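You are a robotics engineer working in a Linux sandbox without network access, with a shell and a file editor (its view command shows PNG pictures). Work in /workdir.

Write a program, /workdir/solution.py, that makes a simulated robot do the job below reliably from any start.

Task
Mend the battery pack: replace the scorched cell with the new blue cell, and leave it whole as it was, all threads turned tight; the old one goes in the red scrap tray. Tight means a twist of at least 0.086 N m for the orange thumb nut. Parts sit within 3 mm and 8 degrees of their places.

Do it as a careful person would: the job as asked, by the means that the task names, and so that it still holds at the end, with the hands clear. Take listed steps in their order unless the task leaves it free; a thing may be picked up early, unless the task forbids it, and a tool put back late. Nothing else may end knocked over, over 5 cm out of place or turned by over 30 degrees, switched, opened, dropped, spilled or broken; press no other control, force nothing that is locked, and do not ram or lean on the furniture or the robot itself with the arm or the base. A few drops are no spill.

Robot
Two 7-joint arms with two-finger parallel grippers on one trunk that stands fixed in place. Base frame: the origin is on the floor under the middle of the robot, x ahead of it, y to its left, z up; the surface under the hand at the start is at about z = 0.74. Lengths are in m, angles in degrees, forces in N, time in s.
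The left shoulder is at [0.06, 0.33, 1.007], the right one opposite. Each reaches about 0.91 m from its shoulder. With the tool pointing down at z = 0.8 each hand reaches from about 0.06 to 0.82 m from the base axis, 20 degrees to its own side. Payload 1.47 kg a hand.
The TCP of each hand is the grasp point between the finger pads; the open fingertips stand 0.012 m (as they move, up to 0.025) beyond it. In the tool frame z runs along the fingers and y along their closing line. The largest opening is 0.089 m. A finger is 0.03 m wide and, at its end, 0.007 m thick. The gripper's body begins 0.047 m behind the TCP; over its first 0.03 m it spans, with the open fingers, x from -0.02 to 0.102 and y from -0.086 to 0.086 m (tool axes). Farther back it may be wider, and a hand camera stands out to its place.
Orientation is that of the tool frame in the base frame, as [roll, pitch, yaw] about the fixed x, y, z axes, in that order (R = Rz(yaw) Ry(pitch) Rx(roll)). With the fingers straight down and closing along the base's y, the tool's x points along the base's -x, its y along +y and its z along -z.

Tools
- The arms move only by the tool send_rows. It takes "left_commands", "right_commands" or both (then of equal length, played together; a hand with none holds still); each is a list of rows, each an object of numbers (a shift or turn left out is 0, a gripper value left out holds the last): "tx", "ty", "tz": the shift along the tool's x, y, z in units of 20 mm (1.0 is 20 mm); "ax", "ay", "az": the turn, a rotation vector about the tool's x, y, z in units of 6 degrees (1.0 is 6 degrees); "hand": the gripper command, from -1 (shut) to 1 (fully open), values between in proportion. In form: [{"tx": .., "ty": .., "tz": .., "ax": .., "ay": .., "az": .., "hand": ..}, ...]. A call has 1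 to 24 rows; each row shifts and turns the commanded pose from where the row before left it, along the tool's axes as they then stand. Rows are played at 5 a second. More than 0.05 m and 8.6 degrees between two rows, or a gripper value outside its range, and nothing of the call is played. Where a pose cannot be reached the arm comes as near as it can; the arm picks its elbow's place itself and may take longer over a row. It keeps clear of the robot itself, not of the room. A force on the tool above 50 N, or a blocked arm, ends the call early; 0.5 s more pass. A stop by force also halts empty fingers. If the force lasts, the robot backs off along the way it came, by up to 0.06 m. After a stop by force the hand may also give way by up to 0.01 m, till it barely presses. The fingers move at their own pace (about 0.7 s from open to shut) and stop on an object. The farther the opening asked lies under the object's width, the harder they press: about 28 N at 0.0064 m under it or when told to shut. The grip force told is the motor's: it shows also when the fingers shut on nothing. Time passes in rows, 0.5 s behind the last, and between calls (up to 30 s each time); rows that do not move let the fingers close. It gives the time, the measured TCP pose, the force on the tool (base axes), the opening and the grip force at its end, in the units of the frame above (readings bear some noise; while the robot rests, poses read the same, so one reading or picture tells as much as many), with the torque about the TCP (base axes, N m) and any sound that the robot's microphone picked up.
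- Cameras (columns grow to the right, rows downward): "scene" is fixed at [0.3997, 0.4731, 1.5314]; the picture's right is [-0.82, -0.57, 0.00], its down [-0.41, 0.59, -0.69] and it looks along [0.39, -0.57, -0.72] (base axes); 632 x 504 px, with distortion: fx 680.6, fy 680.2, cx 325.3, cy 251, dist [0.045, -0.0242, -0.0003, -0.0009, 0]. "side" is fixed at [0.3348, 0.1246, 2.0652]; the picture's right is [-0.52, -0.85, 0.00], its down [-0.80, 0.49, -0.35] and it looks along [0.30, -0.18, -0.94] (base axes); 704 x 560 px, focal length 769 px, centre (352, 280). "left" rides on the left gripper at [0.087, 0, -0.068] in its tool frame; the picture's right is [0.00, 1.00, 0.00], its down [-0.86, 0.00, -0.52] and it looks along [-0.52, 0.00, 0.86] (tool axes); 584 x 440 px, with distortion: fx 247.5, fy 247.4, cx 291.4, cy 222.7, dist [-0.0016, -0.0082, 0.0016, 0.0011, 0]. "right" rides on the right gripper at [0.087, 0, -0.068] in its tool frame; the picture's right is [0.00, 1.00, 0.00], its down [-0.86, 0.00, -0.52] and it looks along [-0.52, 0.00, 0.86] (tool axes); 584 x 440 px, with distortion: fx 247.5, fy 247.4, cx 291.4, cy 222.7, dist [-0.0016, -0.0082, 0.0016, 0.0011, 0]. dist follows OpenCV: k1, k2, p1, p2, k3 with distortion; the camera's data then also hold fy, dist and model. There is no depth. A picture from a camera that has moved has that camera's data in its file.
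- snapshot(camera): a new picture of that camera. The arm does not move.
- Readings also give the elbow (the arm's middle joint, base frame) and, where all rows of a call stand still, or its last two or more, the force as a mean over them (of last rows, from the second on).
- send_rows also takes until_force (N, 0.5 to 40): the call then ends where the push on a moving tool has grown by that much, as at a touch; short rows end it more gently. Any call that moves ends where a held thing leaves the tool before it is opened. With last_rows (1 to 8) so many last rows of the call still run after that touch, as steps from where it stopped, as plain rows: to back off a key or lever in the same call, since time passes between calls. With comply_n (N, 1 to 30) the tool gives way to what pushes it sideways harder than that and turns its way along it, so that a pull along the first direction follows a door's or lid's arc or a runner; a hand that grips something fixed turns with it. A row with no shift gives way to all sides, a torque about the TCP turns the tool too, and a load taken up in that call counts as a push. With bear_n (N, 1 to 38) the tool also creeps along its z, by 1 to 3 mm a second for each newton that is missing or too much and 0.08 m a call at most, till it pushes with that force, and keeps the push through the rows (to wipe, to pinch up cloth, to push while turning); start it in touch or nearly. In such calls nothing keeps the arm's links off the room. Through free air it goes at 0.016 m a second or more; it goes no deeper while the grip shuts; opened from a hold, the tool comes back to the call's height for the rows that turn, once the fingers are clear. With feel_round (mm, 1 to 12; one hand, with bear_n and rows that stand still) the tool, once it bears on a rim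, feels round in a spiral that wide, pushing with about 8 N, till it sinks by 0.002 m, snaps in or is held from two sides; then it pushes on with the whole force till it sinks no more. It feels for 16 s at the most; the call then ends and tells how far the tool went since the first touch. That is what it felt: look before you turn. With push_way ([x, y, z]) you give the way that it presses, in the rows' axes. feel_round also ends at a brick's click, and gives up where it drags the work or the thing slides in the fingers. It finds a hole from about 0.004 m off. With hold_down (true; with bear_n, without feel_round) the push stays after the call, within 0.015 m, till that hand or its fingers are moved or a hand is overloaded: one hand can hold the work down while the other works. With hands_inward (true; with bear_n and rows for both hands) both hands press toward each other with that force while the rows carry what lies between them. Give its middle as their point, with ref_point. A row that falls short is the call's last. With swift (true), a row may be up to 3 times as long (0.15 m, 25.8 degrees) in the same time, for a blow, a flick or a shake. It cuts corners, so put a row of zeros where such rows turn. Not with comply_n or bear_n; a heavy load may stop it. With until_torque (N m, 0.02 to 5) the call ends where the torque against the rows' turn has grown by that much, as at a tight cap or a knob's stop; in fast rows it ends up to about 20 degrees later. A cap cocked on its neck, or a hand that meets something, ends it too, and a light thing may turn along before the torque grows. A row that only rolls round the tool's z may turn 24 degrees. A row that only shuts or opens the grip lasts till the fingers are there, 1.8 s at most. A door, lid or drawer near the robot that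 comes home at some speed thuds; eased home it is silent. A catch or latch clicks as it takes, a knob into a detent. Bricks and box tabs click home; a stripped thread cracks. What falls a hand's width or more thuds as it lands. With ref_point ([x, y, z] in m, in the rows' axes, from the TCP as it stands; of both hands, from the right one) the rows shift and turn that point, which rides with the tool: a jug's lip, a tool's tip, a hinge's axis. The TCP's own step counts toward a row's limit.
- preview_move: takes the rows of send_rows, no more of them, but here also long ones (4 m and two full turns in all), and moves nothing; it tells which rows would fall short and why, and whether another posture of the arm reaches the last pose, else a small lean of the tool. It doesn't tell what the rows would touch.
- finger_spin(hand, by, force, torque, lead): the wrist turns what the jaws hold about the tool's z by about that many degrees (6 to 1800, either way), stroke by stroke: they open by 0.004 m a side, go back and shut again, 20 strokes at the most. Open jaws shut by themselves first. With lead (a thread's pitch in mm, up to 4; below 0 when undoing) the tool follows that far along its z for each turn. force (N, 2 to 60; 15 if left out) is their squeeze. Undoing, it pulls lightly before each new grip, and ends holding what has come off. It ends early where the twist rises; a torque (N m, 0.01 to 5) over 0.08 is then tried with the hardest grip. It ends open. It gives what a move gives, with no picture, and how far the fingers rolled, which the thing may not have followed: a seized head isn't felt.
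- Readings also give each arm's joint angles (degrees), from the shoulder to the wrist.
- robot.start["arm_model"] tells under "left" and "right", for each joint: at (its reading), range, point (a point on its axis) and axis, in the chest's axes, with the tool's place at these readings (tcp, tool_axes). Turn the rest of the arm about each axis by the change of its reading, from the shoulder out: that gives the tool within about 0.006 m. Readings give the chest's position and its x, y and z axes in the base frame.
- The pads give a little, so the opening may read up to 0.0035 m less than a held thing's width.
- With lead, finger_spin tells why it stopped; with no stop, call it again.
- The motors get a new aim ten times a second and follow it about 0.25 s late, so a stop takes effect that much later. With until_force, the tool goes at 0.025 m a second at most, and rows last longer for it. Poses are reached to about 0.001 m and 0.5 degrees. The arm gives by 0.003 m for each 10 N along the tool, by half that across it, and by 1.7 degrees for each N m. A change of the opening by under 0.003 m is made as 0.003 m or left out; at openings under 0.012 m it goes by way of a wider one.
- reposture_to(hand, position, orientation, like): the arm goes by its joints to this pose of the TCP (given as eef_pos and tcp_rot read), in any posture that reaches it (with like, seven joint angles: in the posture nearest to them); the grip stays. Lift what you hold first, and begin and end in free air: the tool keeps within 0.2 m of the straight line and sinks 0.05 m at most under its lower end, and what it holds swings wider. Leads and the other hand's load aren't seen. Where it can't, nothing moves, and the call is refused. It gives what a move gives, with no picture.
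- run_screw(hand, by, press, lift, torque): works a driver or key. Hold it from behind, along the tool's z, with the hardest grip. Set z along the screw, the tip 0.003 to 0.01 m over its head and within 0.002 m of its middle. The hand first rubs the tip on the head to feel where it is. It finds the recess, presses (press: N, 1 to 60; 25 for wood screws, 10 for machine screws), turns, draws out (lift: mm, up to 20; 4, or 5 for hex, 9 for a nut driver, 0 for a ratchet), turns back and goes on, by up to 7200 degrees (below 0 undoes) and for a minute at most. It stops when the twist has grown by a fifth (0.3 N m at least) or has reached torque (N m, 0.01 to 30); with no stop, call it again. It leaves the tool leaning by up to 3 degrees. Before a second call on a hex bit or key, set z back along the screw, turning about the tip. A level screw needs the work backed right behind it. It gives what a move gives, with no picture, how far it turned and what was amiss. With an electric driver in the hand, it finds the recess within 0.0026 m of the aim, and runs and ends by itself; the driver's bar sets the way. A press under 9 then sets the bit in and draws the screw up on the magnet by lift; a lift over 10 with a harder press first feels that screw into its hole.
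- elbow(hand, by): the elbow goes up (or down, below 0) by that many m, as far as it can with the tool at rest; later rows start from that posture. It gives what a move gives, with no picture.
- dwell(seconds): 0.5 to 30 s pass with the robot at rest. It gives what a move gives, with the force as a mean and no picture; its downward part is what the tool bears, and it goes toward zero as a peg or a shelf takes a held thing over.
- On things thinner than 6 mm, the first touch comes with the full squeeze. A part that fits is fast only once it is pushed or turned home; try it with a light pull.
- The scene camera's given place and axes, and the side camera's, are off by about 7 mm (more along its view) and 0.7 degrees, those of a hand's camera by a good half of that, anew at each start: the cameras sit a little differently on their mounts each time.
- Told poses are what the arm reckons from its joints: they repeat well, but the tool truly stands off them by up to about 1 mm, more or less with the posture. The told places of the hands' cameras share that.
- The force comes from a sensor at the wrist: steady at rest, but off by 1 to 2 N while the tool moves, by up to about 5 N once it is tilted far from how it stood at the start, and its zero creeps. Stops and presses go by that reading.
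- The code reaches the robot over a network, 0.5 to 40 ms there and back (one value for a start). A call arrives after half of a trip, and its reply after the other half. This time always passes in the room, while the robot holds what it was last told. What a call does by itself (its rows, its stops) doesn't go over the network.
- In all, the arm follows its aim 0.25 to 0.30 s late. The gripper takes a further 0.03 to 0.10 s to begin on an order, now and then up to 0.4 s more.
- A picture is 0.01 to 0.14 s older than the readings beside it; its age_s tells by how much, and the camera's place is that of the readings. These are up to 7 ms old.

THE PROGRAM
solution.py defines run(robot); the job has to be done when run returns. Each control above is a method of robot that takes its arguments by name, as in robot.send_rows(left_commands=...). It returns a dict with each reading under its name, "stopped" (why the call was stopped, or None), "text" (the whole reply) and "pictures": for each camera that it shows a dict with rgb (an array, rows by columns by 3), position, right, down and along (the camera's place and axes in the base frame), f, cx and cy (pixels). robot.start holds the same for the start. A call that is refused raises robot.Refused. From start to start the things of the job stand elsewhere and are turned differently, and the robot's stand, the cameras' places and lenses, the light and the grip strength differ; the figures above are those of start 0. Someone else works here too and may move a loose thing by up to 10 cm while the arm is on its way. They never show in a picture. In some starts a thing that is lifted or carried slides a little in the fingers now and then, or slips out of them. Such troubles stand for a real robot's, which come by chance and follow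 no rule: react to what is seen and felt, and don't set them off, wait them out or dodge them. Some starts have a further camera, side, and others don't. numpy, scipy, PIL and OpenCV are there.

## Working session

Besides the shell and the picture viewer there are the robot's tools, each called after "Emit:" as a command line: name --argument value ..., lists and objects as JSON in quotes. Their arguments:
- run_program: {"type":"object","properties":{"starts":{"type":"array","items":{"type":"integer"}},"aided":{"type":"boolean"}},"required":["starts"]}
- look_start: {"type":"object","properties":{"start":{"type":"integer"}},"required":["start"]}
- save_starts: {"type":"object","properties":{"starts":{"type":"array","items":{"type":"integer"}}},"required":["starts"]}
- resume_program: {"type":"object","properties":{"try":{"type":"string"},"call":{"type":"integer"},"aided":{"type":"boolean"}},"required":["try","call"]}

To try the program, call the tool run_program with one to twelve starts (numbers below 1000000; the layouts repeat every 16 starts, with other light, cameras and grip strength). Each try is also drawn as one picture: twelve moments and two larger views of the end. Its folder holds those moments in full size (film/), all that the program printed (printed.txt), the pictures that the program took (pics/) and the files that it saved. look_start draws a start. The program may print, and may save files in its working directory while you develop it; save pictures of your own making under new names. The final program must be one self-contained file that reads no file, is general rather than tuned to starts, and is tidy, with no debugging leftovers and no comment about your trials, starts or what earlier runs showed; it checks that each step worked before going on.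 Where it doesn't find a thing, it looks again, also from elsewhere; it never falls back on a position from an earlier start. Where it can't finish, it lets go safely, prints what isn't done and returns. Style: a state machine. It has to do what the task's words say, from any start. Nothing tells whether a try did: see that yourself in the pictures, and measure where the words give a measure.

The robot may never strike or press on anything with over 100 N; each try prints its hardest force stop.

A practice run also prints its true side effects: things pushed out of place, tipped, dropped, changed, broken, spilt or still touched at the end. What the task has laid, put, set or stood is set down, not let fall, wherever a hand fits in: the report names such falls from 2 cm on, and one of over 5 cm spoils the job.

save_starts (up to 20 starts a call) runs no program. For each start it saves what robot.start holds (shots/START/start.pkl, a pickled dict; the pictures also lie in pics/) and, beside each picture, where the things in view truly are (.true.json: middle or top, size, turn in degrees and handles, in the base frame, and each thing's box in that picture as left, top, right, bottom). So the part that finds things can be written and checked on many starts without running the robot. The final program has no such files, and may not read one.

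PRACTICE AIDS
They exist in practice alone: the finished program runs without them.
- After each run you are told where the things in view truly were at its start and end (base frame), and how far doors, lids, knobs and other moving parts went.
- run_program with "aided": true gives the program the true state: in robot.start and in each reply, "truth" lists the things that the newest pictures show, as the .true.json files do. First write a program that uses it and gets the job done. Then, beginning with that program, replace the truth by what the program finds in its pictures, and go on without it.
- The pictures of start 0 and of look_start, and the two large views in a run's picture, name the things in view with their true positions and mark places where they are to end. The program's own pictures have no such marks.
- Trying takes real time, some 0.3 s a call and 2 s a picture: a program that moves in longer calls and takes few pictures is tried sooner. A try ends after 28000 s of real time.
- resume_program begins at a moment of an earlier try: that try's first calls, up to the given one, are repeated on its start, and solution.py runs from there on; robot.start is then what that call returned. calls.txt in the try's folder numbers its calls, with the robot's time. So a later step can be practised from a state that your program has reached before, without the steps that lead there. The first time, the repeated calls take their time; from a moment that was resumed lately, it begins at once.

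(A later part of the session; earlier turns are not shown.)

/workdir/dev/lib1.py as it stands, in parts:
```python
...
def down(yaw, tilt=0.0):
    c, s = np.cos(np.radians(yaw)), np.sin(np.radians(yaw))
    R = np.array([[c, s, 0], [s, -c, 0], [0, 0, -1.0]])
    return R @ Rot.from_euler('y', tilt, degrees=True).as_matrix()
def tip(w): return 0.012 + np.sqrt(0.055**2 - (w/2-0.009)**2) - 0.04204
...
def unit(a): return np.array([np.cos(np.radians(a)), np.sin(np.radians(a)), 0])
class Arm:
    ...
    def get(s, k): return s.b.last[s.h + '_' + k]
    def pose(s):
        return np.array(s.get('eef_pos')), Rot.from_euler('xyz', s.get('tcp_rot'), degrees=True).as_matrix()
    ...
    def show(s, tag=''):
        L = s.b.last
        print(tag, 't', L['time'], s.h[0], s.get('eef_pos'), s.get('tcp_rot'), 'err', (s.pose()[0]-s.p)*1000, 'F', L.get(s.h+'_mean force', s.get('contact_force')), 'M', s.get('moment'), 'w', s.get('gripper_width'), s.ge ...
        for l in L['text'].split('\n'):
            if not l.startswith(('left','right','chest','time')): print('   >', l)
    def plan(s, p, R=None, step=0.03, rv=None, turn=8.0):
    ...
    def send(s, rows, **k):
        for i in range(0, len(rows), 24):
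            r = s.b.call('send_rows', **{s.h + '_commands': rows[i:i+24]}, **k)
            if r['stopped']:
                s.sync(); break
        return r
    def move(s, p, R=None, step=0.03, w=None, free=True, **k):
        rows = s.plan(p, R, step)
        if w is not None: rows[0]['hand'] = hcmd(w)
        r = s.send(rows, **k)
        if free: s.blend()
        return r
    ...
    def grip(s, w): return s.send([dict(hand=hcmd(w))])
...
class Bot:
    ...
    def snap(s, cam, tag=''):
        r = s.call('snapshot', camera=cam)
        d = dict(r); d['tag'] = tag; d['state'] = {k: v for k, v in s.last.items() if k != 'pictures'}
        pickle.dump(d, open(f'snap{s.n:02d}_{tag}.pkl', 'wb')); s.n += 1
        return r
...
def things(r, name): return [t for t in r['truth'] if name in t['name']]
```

```bash
cd /workdir; cat > dev/mont.py <<'E'
import sys, pickle, glob, cv2, numpy as np
# mont.py run cols scale idx...
run=glob.glob('/workdir/runs/'+sys.argv[1]+'*')[0]; cols=int(sys.argv[2]); sc=float(sys.argv[3])
fs=sorted(glob.glob(run+'/snap*.pkl'))
if len(sys.argv)>4: fs=[f for a in sys.argv[4:] for f in fs if (a.isdigit() and int(f.split('snap')[-1].split('_')[0])==int(a)) or (not a.isdigit() and a in f.split('snap')[-1])]
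I=[]
for f in fs:
    d=pickle.load(open(f,'rb')); im=list(d['pictures'].values())[0]['rgb'][:,:,::-1].copy()
    im=cv2.resize(im,(int(584*sc),int(440*sc)),interpolation=cv2.INTER_CUBIC if sc>1 else cv2.INTER_AREA); cv2.putText(im,f.split('snap')[-1][:-4],(4,14),0,0.5,(0,255,255),1); I.append(im)
while len(I)%cols: I.append(I[0]*0)
cv2.imwrite('/workdir/tmp/m.png',np.vstack([np.hstack(I[i:i+cols]) for i in range(0,len(I),cols)]))
E
python3 dev/mont.py 006 3 0.9 0 1 2 4 5 6 8 9 10; grep -v "^     " runs/006*/printed.txt | cut -c1-170
```

```text
lift t 155.5 r [0.5145, -0.1261, 0.8967] [-180.0, 0.1, 170.2] err [-0.36  0.48  0.3 ] F [-0.3, -0.2, -0.1] M [0.03, -0.04, -0.01] w 0.0172 11.5 q7 -162.4 
 t 158.5 r [0.4202, -0.1595, 0.7697] [-180.0, 0.2, 170.2] err [0.12 0.3  0.54] F [0.0, -0.1, 0.2] M [0.04, -0.01, 0.0] w 0.0172 10.7 q7 -121.6 
down t 159.9 r [0.4203, -0.16, 0.7654] [-180.0, 0.1, 170.1] err [0. 0. 0.] F [0.2, -0.3, 0.0] M [0.04, 0.0, 0.0] w 0.0172 10.0 q7 -120.6 stopped in row 4 (right hand): th
   > stopped in row 4 (right hand): the force on the tool changed by as much as was asked; the commanded pose now lies on the row's line, as far along as the tool got
 t 169.7 r [0.5161, 0.0068, 0.8631] [179.8, 0.2, -90.0] err [-0.0416 -0.1139 -0.54  ] F [-0.2, -0.2, -0.1] M [0.03, -0.03, 0.0] w 0.0316 0.1 q7 88.7 
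turn t 173.3 r [0.5163, 0.0067, 0.8637] [180.0, -0.2, 150.5] err [ 0.1575 -0.2129 -0.6067] F [1.6, -2.1, -0.6] M [0.06, -0.06, -0.02] w 0.0176 10.7 q7 -139.5 
[([0.516, 0.007, 0.847], 149.0, 0), ([0.419, -0.16, 0.75], -119.0, 0), ([0.515, -0.06, 0.796], -91.0, 0)]
back t 176.5 r [0.516, 0.0065, 0.8639] [180.0, 0.2, -90.1] err [-0.1425 -0.4129 -0.4067] F [-0.2, 0.0, -0.3] M [0.01, -0.04, 0.0] w 0.0296 0.1 q7 88.4 
turn t 179.6 r [0.5158, 0.0069, 0.8646] [-180.0, -0.4, 150.2] err [-0.3434 -0.012  -0.3733] F [-0.3, -0.5, -0.3] M [-0.03, -0.04, 0.01] w 0.0172 10.3 q7 -139.4 
[([0.516, 0.007, 0.847], 28.0, 0), ([0.419, -0.16, 0.75], -119.0, 0), ([0.515, -0.06, 0.795], -91.0, 0)]
back t 182.8 r [0.5156, 0.0066, 0.8655] [179.8, 0.2, -90.2] err [-0.5434 -0.312   0.5267] F [-0.3, 0.0, -0.1] M [0.0, -0.05, 0.0] w 0.0296 0.1 q7 88.5 
turn t 185.9 r [0.5156, 0.0072, 0.866] [-179.9, -0.2, 150.5] err [-0.5444  0.2889  0.36  ] F [0.7, 0.4, -0.3] M [-0.06, -0.01, 0.01] w 0.0176 10.7 q7 -139.5 
[([0.516, 0.007, 0.848], -92.0, 0), ([0.419, -0.16, 0.75], -119.0, 0), ([0.515, -0.06, 0.795], -91.0, 0)]
back t 189.1 r [0.5154, 0.007, 0.8667] [179.9, 0.2, -90.1] err [-0.7444  0.0889  1.06  ] F [-0.4, 0.4, -0.1] M [-0.03, -0.06, -0.01] w 0.0296 0.0 q7 88.5 
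turn t 192.7 r [0.5159, 0.0067, 0.867] [-180.0, -0.4, 150.2] err [-0.2453 -0.2102  0.6933] F [0.8, 0.1, -0.3] M [-0.04, -0.02, 0.02] w 0.0176 13.2 q7 -139.6 
[([0.515, 0.007, 0.848], 148.0, 0), ([0.419, -0.16, 0.75], -119.0, 0), ([0.515, -0.06, 0.796], -91.0, 0)]
back t 195.8 r [0.5156, 0.007, 0.868] [-180.0, 0.1, -90.2] err [-0.5453  0.0898  1.6933] F [-0.2, 0.0, -0.3] M [0.0, -0.04, -0.01] w 0.0296 0.0 q7 88.6 
turn t 199.0 r [0.5158, 0.0068, 0.8685] [-179.8, -0.2, 150.3] err [-0.3462 -0.1092  1.5267] F [0.3, 0.8, 0.0] M [-0.08, -0.02, -0.01] w 0.0172 11.0 q7 -139.6 
[([0.515, 0.007, 0.849], 27.0, 0), ([0.419, -0.16, 0.75], -119.0, 0), ([0.515, -0.06, 0.795], -91.0, 0)]
back t 202.2 r [0.5153, 0.0071, 0.8684] [180.0, 0.3, -90.2] err [-0.8462  0.1908  1.4267] F [-0.4, 0.0, 0.1] M [0.01, -0.06, 0.0] w 0.0296 0.0 q7 88.5 
turn t 206.1 r [0.5156, 0.0069, 0.8692] [-179.9, -0.2, 150.1] err [-0.5472 -0.0083  1.56  ] F [-0.1, 0.0, -2.1] M [0.09, -0.08, 0.0] w 0.0176 13.5 q7 -139.7 
[([0.515, 0.007, 0.849], -93.0, 0), ([0.419, -0.16, 0.75], -119.0, 0), ([0.515, -0.06, 0.796], -91.0, 0)]
back t 209.4 r [0.5156, 0.0072, 0.8708] [179.9, 0.1, -89.9] err [-0.5472  0.2917  3.16  ] F [-0.1, 0.2, -0.3] M [-0.03, -0.01, -0.01] w 0.0296 0.1 q7 88.2 
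turn t 213.3 r [0.5157, 0.0071, 0.8716] [-179.9, -0.2, 150.1] err [-0.4481  0.1926  3.2933] F [-1.1, -0.3, 2.0] M [0.02, -0.03, 0.01] w 0.0176 13.4 q7 -139.8 
[([0.515, 0.007, 0.85], 146.0, 0), ([0.419, -0.16, 0.75], -119.0, 0), ([0.515, -0.06, 0.795], -91.0, 0)]
back t 216.5 r [0.5159, 0.0073, 0.8712] [-180.0, 0.2, -90.2] err [-0.2481  0.3926  2.8933] F [-0.3, 0.3, -0.4] M [-0.05, -0.05, -0.01] w 0.03 0.0 q7 88.4 
turn t 220.9 r [0.5156, 0.0071, 0.8715] [179.8, -0.1, 150.3] err [-0.549   0.1936  2.5267] F [-0.1, 0.3, -1.1] M [-0.04, -0.02, -0.01] w 0.0172 14.1 q7 -140.1 
[([0.515, 0.007, 0.85], 26.0, 0), ([0.419, -0.16, 0.75], -119.0, 0), ([0.515, -0.06, 0.795], -91.0, 0)]
back t 224.9 r [0.5157, 0.0069, 0.8719] [179.9, 0.5, -89.7] err [-0.449  -0.0064  2.9267] F [0.1, -0.1, 0.0] M [0.02, 0.01, 0.0] w 0.0296 0.0 q7 87.7 
turn t 228.8 r [0.5154, 0.007, 0.8724] [-179.8, -0.4, 150.0] err [-0.75    0.0945  2.76  ] F [0.0, 0.5, -1.9] M [-0.07, -0.01, 0.01] w 0.0176 13.4 q7 -140.1 
[([0.515, 0.007, 0.851], -95.0, 0), ([0.419, -0.16, 0.75], -119.0, 0), ([0.515, -0.06, 0.796], -90.0, 0)]
back t 232.8 r [0.5156, 0.0072, 0.873] [179.6, 0.2, -89.8] err [-0.55    0.2945  3.36  ] F [-0.2, 0.2, 0.2] M [-0.03, -0.02, 0.0] w 0.03 0.1 q7 88.0 
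turn t 236.0 r [0.5153, 0.007, 0.8733] [180.0, -0.6, 150.3] err [-0.8509  0.0954  2.9933] F [0.0, 0.2, 0.1] M [-0.03, 0.0, 0.0] w 0.0176 13.0 q7 -140.7 
[([0.515, 0.007, 0.851], 145.0, 1), ([0.419, -0.16, 0.75], -119.0, 0), ([0.515, -0.06, 0.795], -90.0, 0)]
back t 239.1 r [0.5154, 0.007, 0.8744] [179.9, 0.1, -90.1] err [-0.7509  0.0954  4.0933] F [-0.4, 0.0, -0.3] M [0.0, -0.06, 0.0] w 0.03 0.1 q7 88.2 
turn t 242.3 r [0.5153, 0.0068, 0.8748] [179.8, -0.3, 150.5] err [-0.8518 -0.1036  3.8267] F [0.2, 0.2, 0.0] M [-0.02, 0.04, 0.0] w 0.0172 13.5 q7 -140.9 
[([0.515, 0.007, 0.851], 25.0, 0), ([0.419, -0.16, 0.75], -119.0, 0), ([0.515, -0.06, 0.795], -90.0, 0)]
back t 245.4 r [0.5156, 0.0061, 0.8756] [179.8, 0.3, -90.2] err [-0.5518 -0.8036  4.6267] F [-0.1, 0.7, -0.4] M [-0.1, -0.01, -0.01] w 0.03 0.1 q7 88.2 
turn t 248.6 r [0.515, 0.007, 0.8766] [179.9, -0.4, 150.3] err [-1.1528  0.0973  4.96  ] F [-1.4, 1.7, 0.0] M [0.01, 0.01, 0.0] w 0.0176 13.4 q7 -140.8 
[([0.515, 0.007, 0.852], -92.0, 1), ([0.419, -0.16, 0.75], -119.0, 0), ([0.515, -0.06, 0.795], -91.0, 0)]
back t 251.8 r [0.5154, 0.0072, 0.8765] [179.9, 0.2, -89.9] err [-0.7528  0.2973  4.86  ] F [-0.1, 0.4, 0.0] M [-0.04, -0.01, 0.0] w 0.03 0.1 q7 88.0 
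turn t 254.9 r [0.5156, 0.0071, 0.8779] [-180.0, -0.4, 150.4] err [-0.5537  0.1982  5.5934] F [-0.9, 1.0, 0.0] M [-0.07, -0.02, 0.0] w 0.0176 13.8 q7 -141.1 
[([0.516, 0.007, 0.852], 151.0, 1), ([0.419, -0.16, 0.75], -119.0, 0), ([0.515, -0.06, 0.795], -91.0, 0)]
lift t 257.7 r [0.5157, 0.0063, 0.9074] [180.0, -0.4, 150.2] err [0. 0. 0.] F [-0.2, 0.1, -0.4] M [-0.01, -0.02, -0.01] w 0.0176 13.3 q7 -139.4 
 t 261.4 r [0.4199, -0.1101, 0.7749] [179.9, 0.2, -179.7] err [0. 0. 0.] F [-1.6, -1.4, 6.3] M [-0.04, 0.01, 0.0] w 0.0176 13.4 q7 -169.9 
down t 262.4 r [0.4198, -0.1103, 0.7748] [180.0, 0.1, -179.8] err [0. 0. 0.] F [-0.1, -0.1, 0.6] M [-0.03, -0.01, 0.0] w 0.0176 13.0 q7 -169.8 stopped in row 2 (right han
   > stopped in row 2 (right hand): the force on the tool changed by as much as was asked; the commanded pose now lies on the row's line, as far along as the tool got
 t 271.2 r [0.5141, -0.0591, 0.8297] [-179.8, 0.1, 88.9] err [0. 0. 0.] F [-0.2, 0.0, 0.1] M [0.0, -0.03, -0.01] w 0.06 0.1 q7 -80.5 
grip t 272.4 r [0.5141, -0.0592, 0.8297] [-179.8, 0.1, 88.9] err [ 0.  -0.1  0. ] F [-0.36, -0.01, 0.13] M [-0.03, -0.05, 0.0] w 0.0388 22.7 q7 -80.5 
lift t 274.2 r [0.5145, -0.0589, 0.8522] [-179.8, 0.1, 88.9] err [0.24 0.12 0.3 ] F [-0.3, -0.2, -1.0] M [0.03, -0.05, -0.02] w 0.0388 22.9 q7 -78.8 
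lift t 275.9 r [0.5145, -0.059, 0.8747] [-179.8, 0.2, 88.9] err [0.144 0.012 0.48 ] F [-0.4, 0.3, -0.7] M [-0.04, -0.06, -0.01] w 0.0388 22.9 q7 -77.8 
lift t 277.8 r [0.5142, -0.0588, 0.8967] [-179.8, 0.1, 88.9] err [-0.0936  0.1272  0.288 ] F [-0.5, 0.2, -0.7] M [-0.02, -0.08, -0.01] w 0.0388 22.7 q7 -76.2 
lift t 279.6 r [0.5142, -0.0587, 0.9186] [-179.8, 0.1, 88.9] err [-0.0562  0.1363  0.1128] F [-0.2, 0.1, -0.6] M [-0.01, -0.03, -0.01] w 0.0388 22.8 q7 -74.7 
lift t 281.4 r [0.5141, -0.059, 0.9401] [-179.8, 0.1, 88.9] err [-0.0937 -0.0982 -0.2323] F [-0.2, -0.1, -0.9] M [0.02, -0.01, -0.01] w 0.0388 22.8 q7 -73.9 
 t 284.3 r [0.4203, 0.0197, 0.8225] [-180.0, -0.1, 89.8] err [ 0.18 -0.18  0.3 ] F [0.2, 0.2, -1.2] M [-0.03, 0.02, 0.0] w 0.0388 22.5 q7 -66.9 
down t 286.3 r [0.4207, 0.0204, 0.8137] [-180.0, 0.0, 89.8] err [0. 0. 0.] F [-0.3, 0.3, 0.3] M [-0.04, -0.02, -0.01] w 0.0388 22.9 q7 -67.4 stopped in row 7 (right hand)
   > stopped in row 7 (right hand): the force on the tool changed by as much as was asked; the commanded pose now lies on the row's line, as far along as the tool got
```

View /workdir/tmp/m.png

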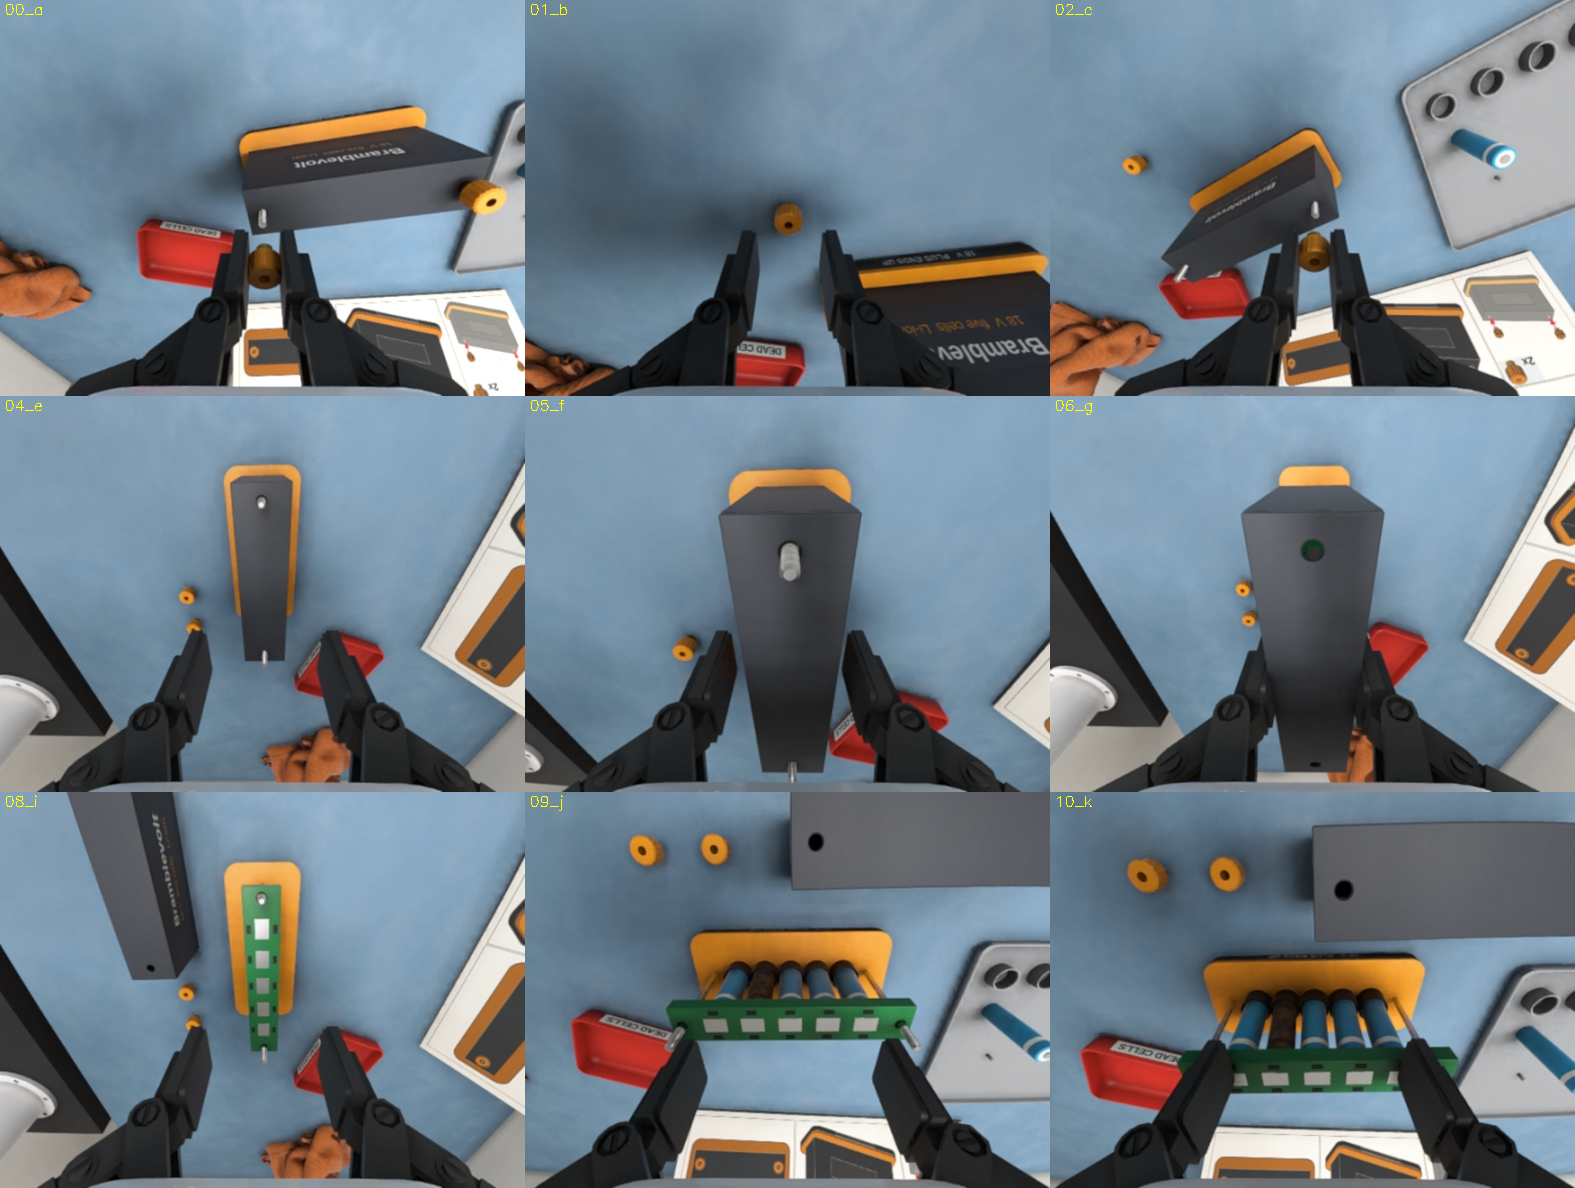

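```bash
cd /workdir; tail -8 runs/006*/calls.txt; cat > dev/e5.py <<'E'
def run(robot):
    b = Bot(robot); a = b.R
    c = np.array([0.5148,-0.060,0]); yaw=-90.6; u=unit(yaw)
    def T(*n): print('    ',[(t['name'][:8],t['centre'],t['yaw'],t['tilt']) for k in n for t in things(b.last,k) if 'centre' in t])
    a.move([c[0],c[1],0.92], down(yaw+180), w=0.046)
    a.move([c[0],c[1],0.822+tip(0.026)], step=0.01); a.show(); b.snap('right','a')
    a.grip(0.02); a.show('grip')
    for i in range(3):
        a.move(a.p+Z*0.014, step=0.002); a.show('lift'); T('board','holder')
    b.snap('right','b')
    a.move(a.p+Z*0.03)
    a.move([0.42,-0.25,a.p[2]], down(90)); 
    a.move([0.42,-0.25,0.741+tip(0.026)+0.008]); a.show()
    a.move(a.p-Z*0.02, step=0.002, until_force=3.0); a.show('down')
    a.grip(0.046); a.move(a.p+Z*0.04); b.snap('right','c'); T('board')
    a.move([a.p[0],a.p[1],0.92])
    a.move([c[0],c[1],0.90], down(yaw+270), w=0.089); b.snap('right','d')
    a.move([c[0],c[1],0.90], down(yaw+180)); b.snap('right','e')
    s = c+0.023*u
    a.move([s[0],s[1],0.87], w=0.04); b.snap('right','f')
    a.move([s[0],s[1],0.82], step=0.01); b.snap('right','g')
    a.grip(0.01); a.show('grip')
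    for i in range(6):
        a.send(a.plan(a.p+Z*0.003, step=0.003)+[dict(tx=0.0)]*2); a.show('lift'); T('scorched','holder')
    a.move(a.p+Z*0.06, step=0.006); b.snap('right','h'); T('scorched','holder'); a.show()
E
cat dev/lib1.py dev/e5.py > solution.py
```

```text
127 288.6 s send_rows
128 288.6 s snapshot
129 290.2 s send_rows
130 290.2 s snapshot
131 293.1 s send_rows
132 293.1 s snapshot
133 294.1 s send_rows
134 294.1 s snapshot
```

Emit:
resume_program --try "runs/006_start7" --call 130 --aided true

```text
start 7: the program ran to its end; ended at 332 s after 33 calls; force stops 0; side effects: bp dead is still touched; picture: runs/007_start7/film.png
truly, at the start (base frame, m): cell holder middle [0.516, -0.059, 0.795], turned -91.0 degrees; blue cell middle [0.568, 0.15, 0.776], turned 28.0 degrees; pack cover middle [0.516, -0.059, 0.796], turned -91.0 degrees; orange thumb nut middle [0.517, 0.008, 0.846], turned -91.0 degrees; orange thumb nut middle [0.515, -0.126, 0.846], turned -91.0 degrees; red scrap tray top [0.62, -0.245, 0.744], turned -113.0 degrees; pack parts tray middle [0.609, 0.222, 0.748], turned -90.0 degrees; red scrap tray middle [0.62, -0.245, 0.752], turned -113.0 degrees
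truly, at the end (base frame, m): cell holder middle [0.515, -0.06, 0.795], turned -90.0 degrees; blue cell middle [0.515, -0.014, 0.788], turned -91.0 degrees; blue cell middle [0.515, -0.037, 0.788], turned -91.0 degrees; blue cell middle [0.515, -0.06, 0.788], turned -90.0 degrees; blue cell middle [0.568, 0.15, 0.776], turned 28.0 degrees; blue cell middle [0.514, -0.106, 0.788], turned -91.0 degrees; contact board middle [0.42, -0.251, 0.745], turned -90.0 degrees; pack cover middle [0.421, 0.019, 0.78], turned -90.0 degrees; orange thumb nut middle [0.42, -0.111, 0.75], turned -179.0 degrees; orange thumb nut middle [0.419, -0.16, 0.75], turned -119.0 degrees; scorched cell middle [0.515, -0.083, 0.867], turned -90.0 degrees; red scrap tray top [0.62, -0.245, 0.744], turned -113.0 degrees; red scrap tray middle [0.62, -0.245, 0.752], turned -113.0 degrees; battery pack leaflet middle [0.858, -0.015, 0.873], turned -95.0 degrees; pack parts tray middle [0.609, 0.222, 0.748], turned -90.0 degrees
57.0 
down t 307.6 r [0.4203, -0.2504, 0.7665] [-180.0, 0.0, 90.1] err [0. 0. 0.] F [-0.3, 0.1, -0.2] M [-0.05, -0.04, 0.0] w 0.026 24.4 q7 -54.5 stopped in row 6 (right hand): the force on the tool changed by as much as was asked; the commanded pose now lies on the row's line, as far along as the tool got
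   > stopped in row 6 (right hand): the force on the tool changed by as much as was asked; the commanded pose now lies on the row's line, as far along as the tool got
     [('contact ', [0.42, -0.251, 0.745], -90.0, 0)]
grip t 321.1 r [0.515, -0.083, 0.8197] [179.9, 0.3, 89.7] err [ 0.3045 -0.0808 -0.14  ] F [-0.17, -0.18, 0.04] M [0.0, -0.06, -0.01] w 0.0184 19.4 q7 -37.5 
lift t 322.5 r [0.5147, -0.083, 0.8225] [-180.0, 0.2, 89.7] err [ 0.0045 -0.0808 -0.34  ] F [-0.26, 0.04, -0.66] M [0.0, -0.01, -0.01] w 0.0184 19.4 q7 -37.7 
     [('scorched', [0.514, -0.083, 0.791], -90.0, 0), ('cell hol', [0.515, -0.06, 0.795], -91.0, 0)]
lift t 323.8 r [0.5142, -0.0831, 0.8259] [-180.0, 0.2, 89.7] err [-0.4955 -0.1808  0.06  ] F [-0.47, -0.02, -0.57] M [-0.01, -0.07, 0.0] w 0.0184 19.5 q7 -37.9 
     [('scorched', [0.514, -0.083, 0.795], -90.0, 0), ('cell hol', [0.515, -0.06, 0.795], -91.0, 0)]
lift t 325.2 r [0.5152, -0.0825, 0.8284] [-180.0, 0.2, 89.7] err [ 0.5045  0.4192 -0.44  ] F [-0.43, 0.04, -0.7] M [-0.01, -0.05, -0.01] w 0.0184 19.3 q7 -38.0 
     [('scorched', [0.515, -0.082, 0.798], -90.0, 0), ('cell hol', [0.515, -0.06, 0.795], -90.0, 0)]
lift t 326.6 r [0.5149, -0.0826, 0.8317] [-180.0, 0.2, 89.7] err [ 0.2045  0.3192 -0.14  ] F [-0.44, -0.07, -0.71] M [0.02, -0.07, -0.01] w 0.0184 19.2 q7 -38.2 
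     [('scorched', [0.515, -0.083, 0.8], -90.0, 0), ('cell hol', [0.515, -0.06, 0.795], -90.0, 0)]
lift t 327.9 r [0.5149, -0.0827, 0.8345] [-180.0, 0.2, 89.7] err [ 0.2045  0.2192 -0.34  ] F [-0.39, -0.13, -0.51] M [0.02, -0.04, -0.01] w 0.0184 19.8 q7 -38.4 
     [('scorched', [0.515, -0.083, 0.803], -90.0, 0), ('cell hol', [0.515, -0.06, 0.795], -90.0, 0)]
lift t 329.3 r [0.5149, -0.0829, 0.838] [-180.0, 0.2, 89.7] err [0.2045 0.0192 0.16  ] F [-0.16, -0.03, -0.53] M [0.0, -0.01, 0.0] w 0.0184 19.7 q7 -38.6 
     [('scorched', [0.515, -0.083, 0.807], -90.0, 0), ('cell hol', [0.515, -0.06, 0.795], -90.0, 0)]
     [('scorched', [0.515, -0.083, 0.867], -90.0, 0), ('cell hol', [0.515, -0.06, 0.795], -90.0, 0)]
 t 331.9 r [0.5148, -0.0829, 0.8979] [-180.0, 0.2, 89.6] err [0.0627 0.0115 0.036 ] F [0.0, 0.0, -0.9] M [-0.01, 0.01, -0.01] w 0.0184 18.8 q7 -42.8
```

```bash
cd /workdir; python3 dev/mont.py 007 3 0.9
```

```text
(no output)
```

View /workdir/tmp/m.png

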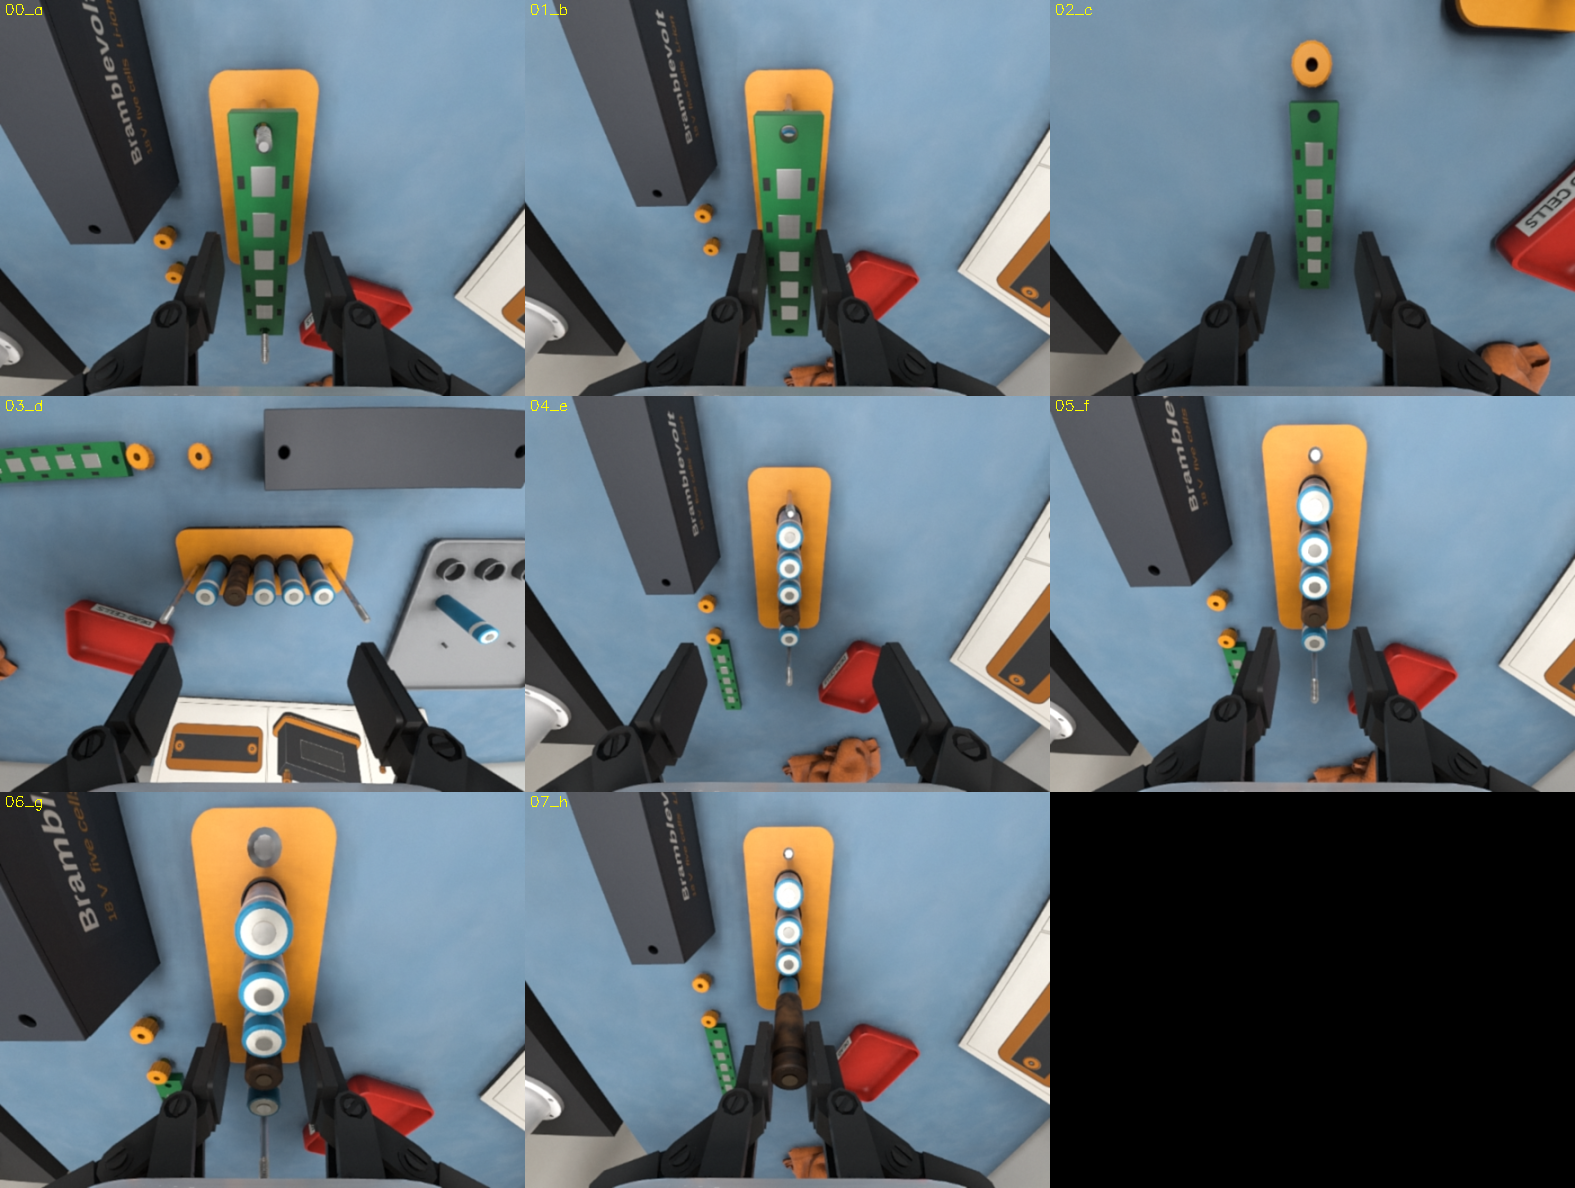

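```bash
cd /workdir; tail -1 runs/007*/calls.txt; cat > dev/e6.py <<'E'
def run(robot):
    b = Bot(robot); a = b.R
    c = np.array([0.5148,-0.060,0]); yaw=-90.4; u=unit(yaw)
    def T(*n): return [(t['centre'],t['yaw'],t['tilt']) for k in n for t in things(b.last,k) if 'centre' in t]
    def trial(name, p, R, ztop, zend, offs):
        for dx,dy,dyaw in offs:
            q = np.array([p[0]+dx/1000,p[1]+dy/1000,ztop])
            a.move([a.p[0],a.p[1],ztop+0.003], step=0.006)
            a.move(q, Rot.from_euler('z',dyaw,degrees=True).as_matrix()@R)
            p0=a.pose()[0]
            r=a.move([q[0],q[1],zend-0.004], step=0.003, until_force=4.0, free=False)
            p1=a.pose()[0]
            print(name,(dx,dy,dyaw),'off',((p0-p)*1000)[:2].round(1),'->',((p1-p)*1000)[:2].round(1),'gap %.1f'%((p1[2]-zend)*1000), a.get('contact_force'), T(name,'holder'))
    s = c+0.023*u
    trial('scorched', s, a.R, 0.845, 0.82, [(0,0,0),(1,0,0),(2,0,0),(3,0,0),(0,1,0),(0,2,0),(0,3,0),(0,-2,0),(0,0,0)])
    a.grip(0.04); a.move(a.p+Z*0.1)
    B=things(b.snap('right','a'),'board')[0]
    a.move([0.42,-0.2505,0.92], down(90), w=0.046); a.move([0.42,-0.2505,0.7665], step=0.015); a.grip(0.02)
    a.move([a.p[0],a.p[1],0.90]); a.move([c[0],c[1],0.90], down(yaw+180)); b.snap('right','b')
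    trial('board', c, a.R, 0.882, 0.8475, [(0,0,0),(1,0,0),(2,0,0),(3,0,0),(0,1,0),(0,2,0),(0,3,0),(0,-2,0),(0,0,1.5),(0,0,0)])
    a.grip(0.046); a.move([a.p[0],a.p[1],0.93]); b.snap('right','c')
    a.move([0.4207,0.0204,0.93], down(90), w=0.06); a.move([0.4207,0.0204,0.814], step=0.015); a.grip(0.03)
    a.move([a.p[0],a.p[1],0.94]); a.move([c[0],c[1],0.94], down(yaw+180)); b.snap('right','d')
    a.move([c[0],c[1],0.86], step=0.004, until_force=4); a.show()
    trial('cover', c+[0,0.001,0], a.R, 0.855, 0.83, [(0,0,0),(1,0,0),(2,0,0),(3,0,0),(0,1,0),(0,2,0),(0,3,0),(0,-2,0),(0,0,1.5),(0,0,0)])
    a.grip(0.06); a.move([a.p[0],a.p[1],0.93]); b.snap('right','e')
    a.move([0.4193,-0.160,0.93], down(170), w=0.032); a.move([0.4193,-0.160,0.7665], step=0.015); a.grip(0.014)
    n = np.array(T('holder')[0][0])+0.067*u
    a.move([a.p[0],a.p[1],0.90]); a.move([n[0],n[1],0.90]); b.snap('right','f')
    trial('nut', n, a.R, 0.882, 0.868, [(0,0,0),(1,0,0),(2,0,0),(3,0,0),(0,1,0),(0,2,0),(0,3,0),(0,-2,0),(0,0,0)])
E
cat dev/lib1.py dev/e6.py > solution.py
```

```text
163 331.9 s snapshot
```

Emit:
resume_program --try "runs/007_start7" --call 163 --aided true

```text
start 7: the program ran to its end; ended at 517 s after 142 calls; force stops 0; side effects: bp nut1 is still touched; picture: runs/008_start7/film.png
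truly, at the start (base frame, m): cell holder middle [0.516, -0.059, 0.795], turned -91.0 degrees; blue cell middle [0.568, 0.15, 0.776], turned 28.0 degrees; pack cover middle [0.516, -0.059, 0.796], turned -91.0 degrees; orange thumb nut middle [0.517, 0.008, 0.846], turned -91.0 degrees; orange thumb nut middle [0.515, -0.126, 0.846], turned -91.0 degrees; red scrap tray top [0.62, -0.245, 0.744], turned -113.0 degrees; pack parts tray middle [0.609, 0.222, 0.748], turned -90.0 degrees; red scrap tray middle [0.62, -0.245, 0.752], turned -113.0 degrees
truly, at the end (base frame, m): cell holder middle [0.515, -0.06, 0.795], turned -90.0 degrees; blue cell middle [0.515, -0.014, 0.788], turned -91.0 degrees; blue cell middle [0.515, -0.037, 0.788], turned -91.0 degrees; blue cell middle [0.515, -0.06, 0.788], turned -90.0 degrees; blue cell middle [0.568, 0.15, 0.776], turned 28.0 degrees; blue cell middle [0.514, -0.106, 0.788], turned -91.0 degrees; contact board middle [0.515, -0.06, 0.826], turned -90.0 degrees; pack cover middle [0.515, -0.059, 0.796], turned -90.0 degrees; orange thumb nut middle [0.42, -0.111, 0.75], turned -179.0 degrees; orange thumb nut middle [0.515, -0.127, 0.859], turned -118.0 degrees; scorched cell middle [0.514, -0.083, 0.788], turned -90.0 degrees; red scrap tray top [0.62, -0.245, 0.744], turned -113.0 degrees; red scrap tray middle [0.62, -0.245, 0.752], turned -113.0 degrees; battery pack leaflet middle [0.858, -0.015, 0.873], turned -95.0 degrees; pack parts tray middle [0.609, 0.222, 0.748], turned -90.0 degrees; orange workshop t-shirt middle [0.609, -0.538, 0.776], its own corners (two of the hem, then the upper outer ends) [[0.614, -0.458, 0.742], [0.632, -0.534, 0.741], [0.511, -0.555, 0.741], [0.682, -0.478, 0.743]], the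 middle of its top edge [0.557, -0.629, 0.742], 17% lying open
14], -90.0, 0), ([0.515, -0.06, 0.795], -90.0, 0)]
cover (0, 1, 0) off [0.  0.9] -> [-0.4  2.1] gap 18.4 [-0.4, 0.2, -1.3] [([0.514, -0.057, 0.814], -90.0, 0), ([0.515, -0.06, 0.795], -90.0, 0)]
cover (0, 2, 0) off [-0.4  1.7] -> [0.3 2.2] gap 18.3 [-0.9, 0.2, 0.3] [([0.515, -0.057, 0.814], -90.0, 0), ([0.515, -0.06, 0.795], -90.0, 0)]
cover (0, 3, 0) off [0.  2.2] -> [0.3 2.2] gap 18.1 [-0.6, -0.5, 0.2] [([0.515, -0.057, 0.814], -90.0, 0), ([0.515, -0.06, 0.795], -90.0, 0)]
cover (0, -2, 0) off [-0.3 -1.5] -> [-0.5 -1.5] gap 0.2 [0.1, 0.4, 0.3] [([0.514, -0.061, 0.796], -90.0, 0), ([0.515, -0.06, 0.795], -90.0, 0)]
cover (0, 0, 1.5) off [ 0.4 -0.4] -> [ 1.  -0.2] gap 17.9 [0.1, 0.2, -0.5] [([0.516, -0.06, 0.814], -89.0, 1), ([0.515, -0.06, 0.795], -90.0, 0)]
cover (0, 0, 0) off [0.8 0.3] -> [ 0.6 -0.1] gap 0.2 [-0.4, -0.1, -0.1] [([0.515, -0.059, 0.796], -90.0, 0), ([0.515, -0.06, 0.795], -90.0, 0)]
nut (0, 0, 0) off [0.1 0.6] -> [0.2 0.5] gap 7.2 [-0.5, 0.3, 0.1] [([0.42, -0.111, 0.75], -179.0, 0), ([0.515, -0.127, 0.86], -119.0, 0), ([0.515, -0.06, 0.795], -90.0, 0)]
nut (1, 0, 0) off [ 0.6 -0. ] -> [ 0.3 -0. ] gap 7.3 [-0.7, 0.5, -0.1] [([0.42, -0.111, 0.75], -179.0, 0), ([0.515, -0.127, 0.86], -119.0, 0), ([0.515, -0.06, 0.795], -90.0, 0)]
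nut (2, 0, 0) off [2.5 0.3] -> [2.8 0.1] gap 8.3 [-0.2, 0.5, 0.2] [([0.42, -0.111, 0.75], -179.0, 0), ([0.518, -0.127, 0.861], -119.0, 0), ([0.515, -0.06, 0.795], -90.0, 0)]
nut (3, 0, 0) off [2.6 0.2] -> [ 2.7 -0.1] gap 8.6 [-0.3, 0.9, 0.5] [([0.42, -0.111, 0.75], -179.0, 0), ([0.518, -0.127, 0.861], -119.0, 0), ([0.515, -0.06, 0.795], -90.0, 0)]
nut (0, 1, 0) off [-0.4  1.1] -> [-0.1  0.9] gap 7.3 [-0.5, 0.1, 0.4] [([0.42, -0.111, 0.75], -179.0, 0), ([0.515, -0.126, 0.86], -119.0, 0), ([0.515, -0.06, 0.795], -90.0, 0)]
nut (0, 2, 0) off [0.6 2.5] -> [-0.1  1.9] gap 7.7 [-0.2, 0.3, 0.3] [([0.42, -0.111, 0.75], -179.0, 0), ([0.515, -0.125, 0.86], -119.0, 0), ([0.515, -0.06, 0.795], -90.0, 0)]
nut (0, 3, 0) off [0.5 3.5] -> [-0.4  3.4] gap 8.3 [-0.2, 0.7, 0.5] [([0.42, -0.111, 0.75], -179.0, 0), ([0.514, -0.124, 0.861], -119.0, 0), ([0.515, -0.06, 0.795], -90.0, 0)]
nut (0, -2, 0) off [ 1.  -1.9] -> [-0.1 -1.8] gap 8.4 [-0.3, 0.7, 0.4] [([0.42, -0.111, 0.75], -179.0, 0), ([0.515, -0.129, 0.861], -119.0, 0), ([0.515, -0.06, 0.795], -90.0, 0)]
nut (0, 0, 0) off [ 0.2 -0.6] -> [-0.3 -0.1] gap 6.7 [-0.3, 0.5, 0.2] [([0.42, -0.111, 0.75], -179.0, 0), ([0.515, -0.127, 0.859], -118.0, 0), ([0.515, -0.06, 0.795], -90.0, 0)]
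```

```bash
cd /workdir; head -24 runs/008*/printed.txt | cut -c1-150; tail -3 runs/008*/calls.txt; python3 - <<'E'
import pickle,glob,cv2,numpy as np
def g(run,i): 
    f=sorted(glob.glob(f'/workdir/runs/{run}*/snap*.pkl'))[i]; d=pickle.load(open(f,'rb')); return list(d['pictures'].values())[0]['rgb'][:,:,::-1]
def crop(im,x,y,r=40): return cv2.resize(im[y-r:y+r,x-r:x+r],None,fx=5,fy=5,interpolation=cv2.INTER_CUBIC)
I=[crop(g('006',0),292,270),crop(g('006',5),294,180),crop(g('006',9),150,265),crop(g('007',3),186,238),crop(g('007',1),292,150),crop(g('006',1),292,240),crop(g('008',5),292,275),crop(g('007',3),262,205)]
cv2.imwrite('/workdir/tmp/m.png',np.vstack([np.hstack(I[:4]),np.hstack(I[4:])]))
E
```

```text
scorched (0, 0, 0) off [ 0.1 -0. ] -> [ 0.6 -0.2] gap -0.5 [-0.2, 0.1, 0.5] [([0.515, -0.083, 0.789], -90.0, 0), ([0.515, -0.06, 0.795], -90.0, 0)]
scorched (1, 0, 0) off [0.4 0.1] -> [ 0.6 -0.1] gap -0.3 [-0.2, 0.2, 0.2] [([0.515, -0.083, 0.789], -90.0, 0), ([0.515, -0.06, 0.795], -90.0, 0)]
scorched (2, 0, 0) off [ 2.2 -0.4] -> [0.9 0.1] gap 11.7 [-1.3, -0.4, -0.8] [([0.515, -0.083, 0.801], -90.0, 0), ([0.515, -0.06, 0.795], -90.0, 0)]
scorched (3, 0, 0) off [ 2.8 -0.6] -> [ 3.3 -0.5] gap 13.6 [-0.2, 0.2, 0.1] [([0.518, -0.083, 0.803], -91.0, 0), ([0.515, -0.06, 0.795], -90.0, 0)]
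scorched (0, 1, 0) off [-0.3  0.6] -> [0.4 0.3] gap 11.5 [-0.5, -1.2, -0.6] [([0.514, -0.082, 0.8], -90.0, 0), ([0.515, -0.06, 0.795], -90.0, 0)]
scorched (0, 2, 0) off [-0.   1.8] -> [-0.   2.3] gap 13.2 [-0.3, -0.3, 0.0] [([0.514, -0.081, 0.802], -90.0, 0), ([0.515, -0.06, 0.795], -90.0, 0)]
scorched (0, 3, 0) off [0.4 2.5] -> [0.4 3.4] gap 13.5 [0.0, -0.1, 0.2] [([0.515, -0.08, 0.803], -90.0, 0), ([0.515, -0.06, 0.795], -90.0, 0)]
scorched (0, -2, 0) off [ 0.2 -1.7] -> [-0.1 -2.8] gap 13.7 [-0.1, 0.4, 0.2] [([0.514, -0.086, 0.802], -90.0, 0), ([0.515, -0.06, 0.795], -90.0, 0)]
scorched (0, 0, 0) off [-0.1  0.4] -> [-0.   0.8] gap -0.5 [-0.3, 0.1, 0.3] [([0.514, -0.082, 0.789], -90.0, 0), ([0.515, -0.06, 0.795], -90.0, 0)]
board (0, 0, 0) off [-0.1  0.3] -> [0.3 0.7] gap -0.6 [-0.4, 0.0, -0.1] [([0.515, -0.06, 0.826], -90.0, 0), ([0.515, -0.06, 0.795], -90.0, 0)]
board (1, 0, 0) off [1.7 0.3] -> [0.9 0.2] gap 28.0 [-0.6, 0.1, -0.1] [([0.515, -0.061, 0.855], -90.0, 0), ([0.515, -0.06, 0.795], -90.0, 0)]
board (2, 0, 0) off [ 1.8 -0.3] -> [2.3 0.1] gap 29.5 [-0.4, 0.2, 0.2] [([0.517, -0.061, 0.856], -91.0, 1), ([0.515, -0.06, 0.795], -90.0, 0)]
board (3, 0, 0) off [ 3.7 -0.3] -> [ 3.4 -0.2] gap 29.5 [-0.1, 0.0, 0.6] [([0.518, -0.061, 0.856], -90.0, 0), ([0.515, -0.06, 0.795], -90.0, 0)]
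board (0, 1, 0) off [0.2 1. ] -> [-0.2  1.4] gap -0.7 [-0.5, 0.6, 0.5] [([0.515, -0.06, 0.826], -90.0, 0), ([0.515, -0.06, 0.795], -90.0, 0)]
board (0, 2, 0) off [-0.4  2.2] -> [-0.3  1.9] gap -0.7 [-0.2, -0.1, 0.7] [([0.514, -0.059, 0.826], -90.0, 0), ([0.515, -0.06, 0.795], -90.0, 0)]
board (0, 3, 0) off [-0.1  3.6] -> [0.4 4. ] gap 29.4 [-0.3, 0.2, 0.8] [([0.515, -0.057, 0.856], -91.0, 0), ([0.515, -0.06, 0.795], -90.0, 0)]
board (0, -2, 0) off [ 0.2 -2.2] -> [ 0.  -2.4] gap 29.4 [-0.1, -0.1, -0.3] [([0.515, -0.064, 0.856], -90.0, 0), ([0.515, -0.06, 0.795], -90.0, 0)]
board (0, 0, 1.5) off [-0.3 -0.1] -> [0.1 0.4] gap 29.5 [0.1, 0.5, 0.3] [([0.515, -0.061, 0.856], -89.0, 0), ([0.515, -0.06, 0.795], -90.0, 0)]
board (0, 0, 0) off [ 0.1 -0.1] -> [0.3 0.1] gap -0.7 [-0.4, 1.2, -0.2] [([0.515, -0.061, 0.826], -91.0, 0), ([0.515, -0.06, 0.795], -90.0, 0)]
 t 438.9 r [0.5148, -0.0603, 0.8602] [179.7, -0.1, 89.5] err [ 0.   -0.18  0.12] F [-0.3, 0.4, -0.9] M [-0.06, -0.05, 0.0] w 0.0388 23.0 q7 -32.2 
cover (0, 0, 0) off [-0.3 -0.4] -> [-0.1  0.1] gap 0.6 [-0.5, 0.4, 0.5] [([0.515, -0.059, 0.796], -90.0, 1), ([0.515, -0.06, 0.795], -90.0, 0)]
cover (1, 0, 0) off [1.3 0.4] -> [1.  0.6] gap 0.6 [-0.3, 0.3, -1.0] [([0.516, -0.059, 0.796], -90.0, 0), ([0.515, -0.06, 0.795], -90.0, 0)]
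cover (2, 0, 0) off [ 2.4 -0.4] -> [2.4 0.2] gap 18.3 [-0.6, 0.3, 0.1] [([0.517, -0.059, 0.814], -90.0, 1), ([0.515, -0.06, 0.795], -90.0, 0)]
cover (3, 0, 0) off [ 3.  -0.1] -> [ 2.9 -0.7] gap 18.4 [0.0, 0.9, 0.2] [([0.517, -0.06, 0.814], -90.0, 0), ([0.515, -0.06, 0.795], -90.0, 0)]
303 514.5 s send_rows
304 515.3 s send_rows
305 516.9 s send_rows
```

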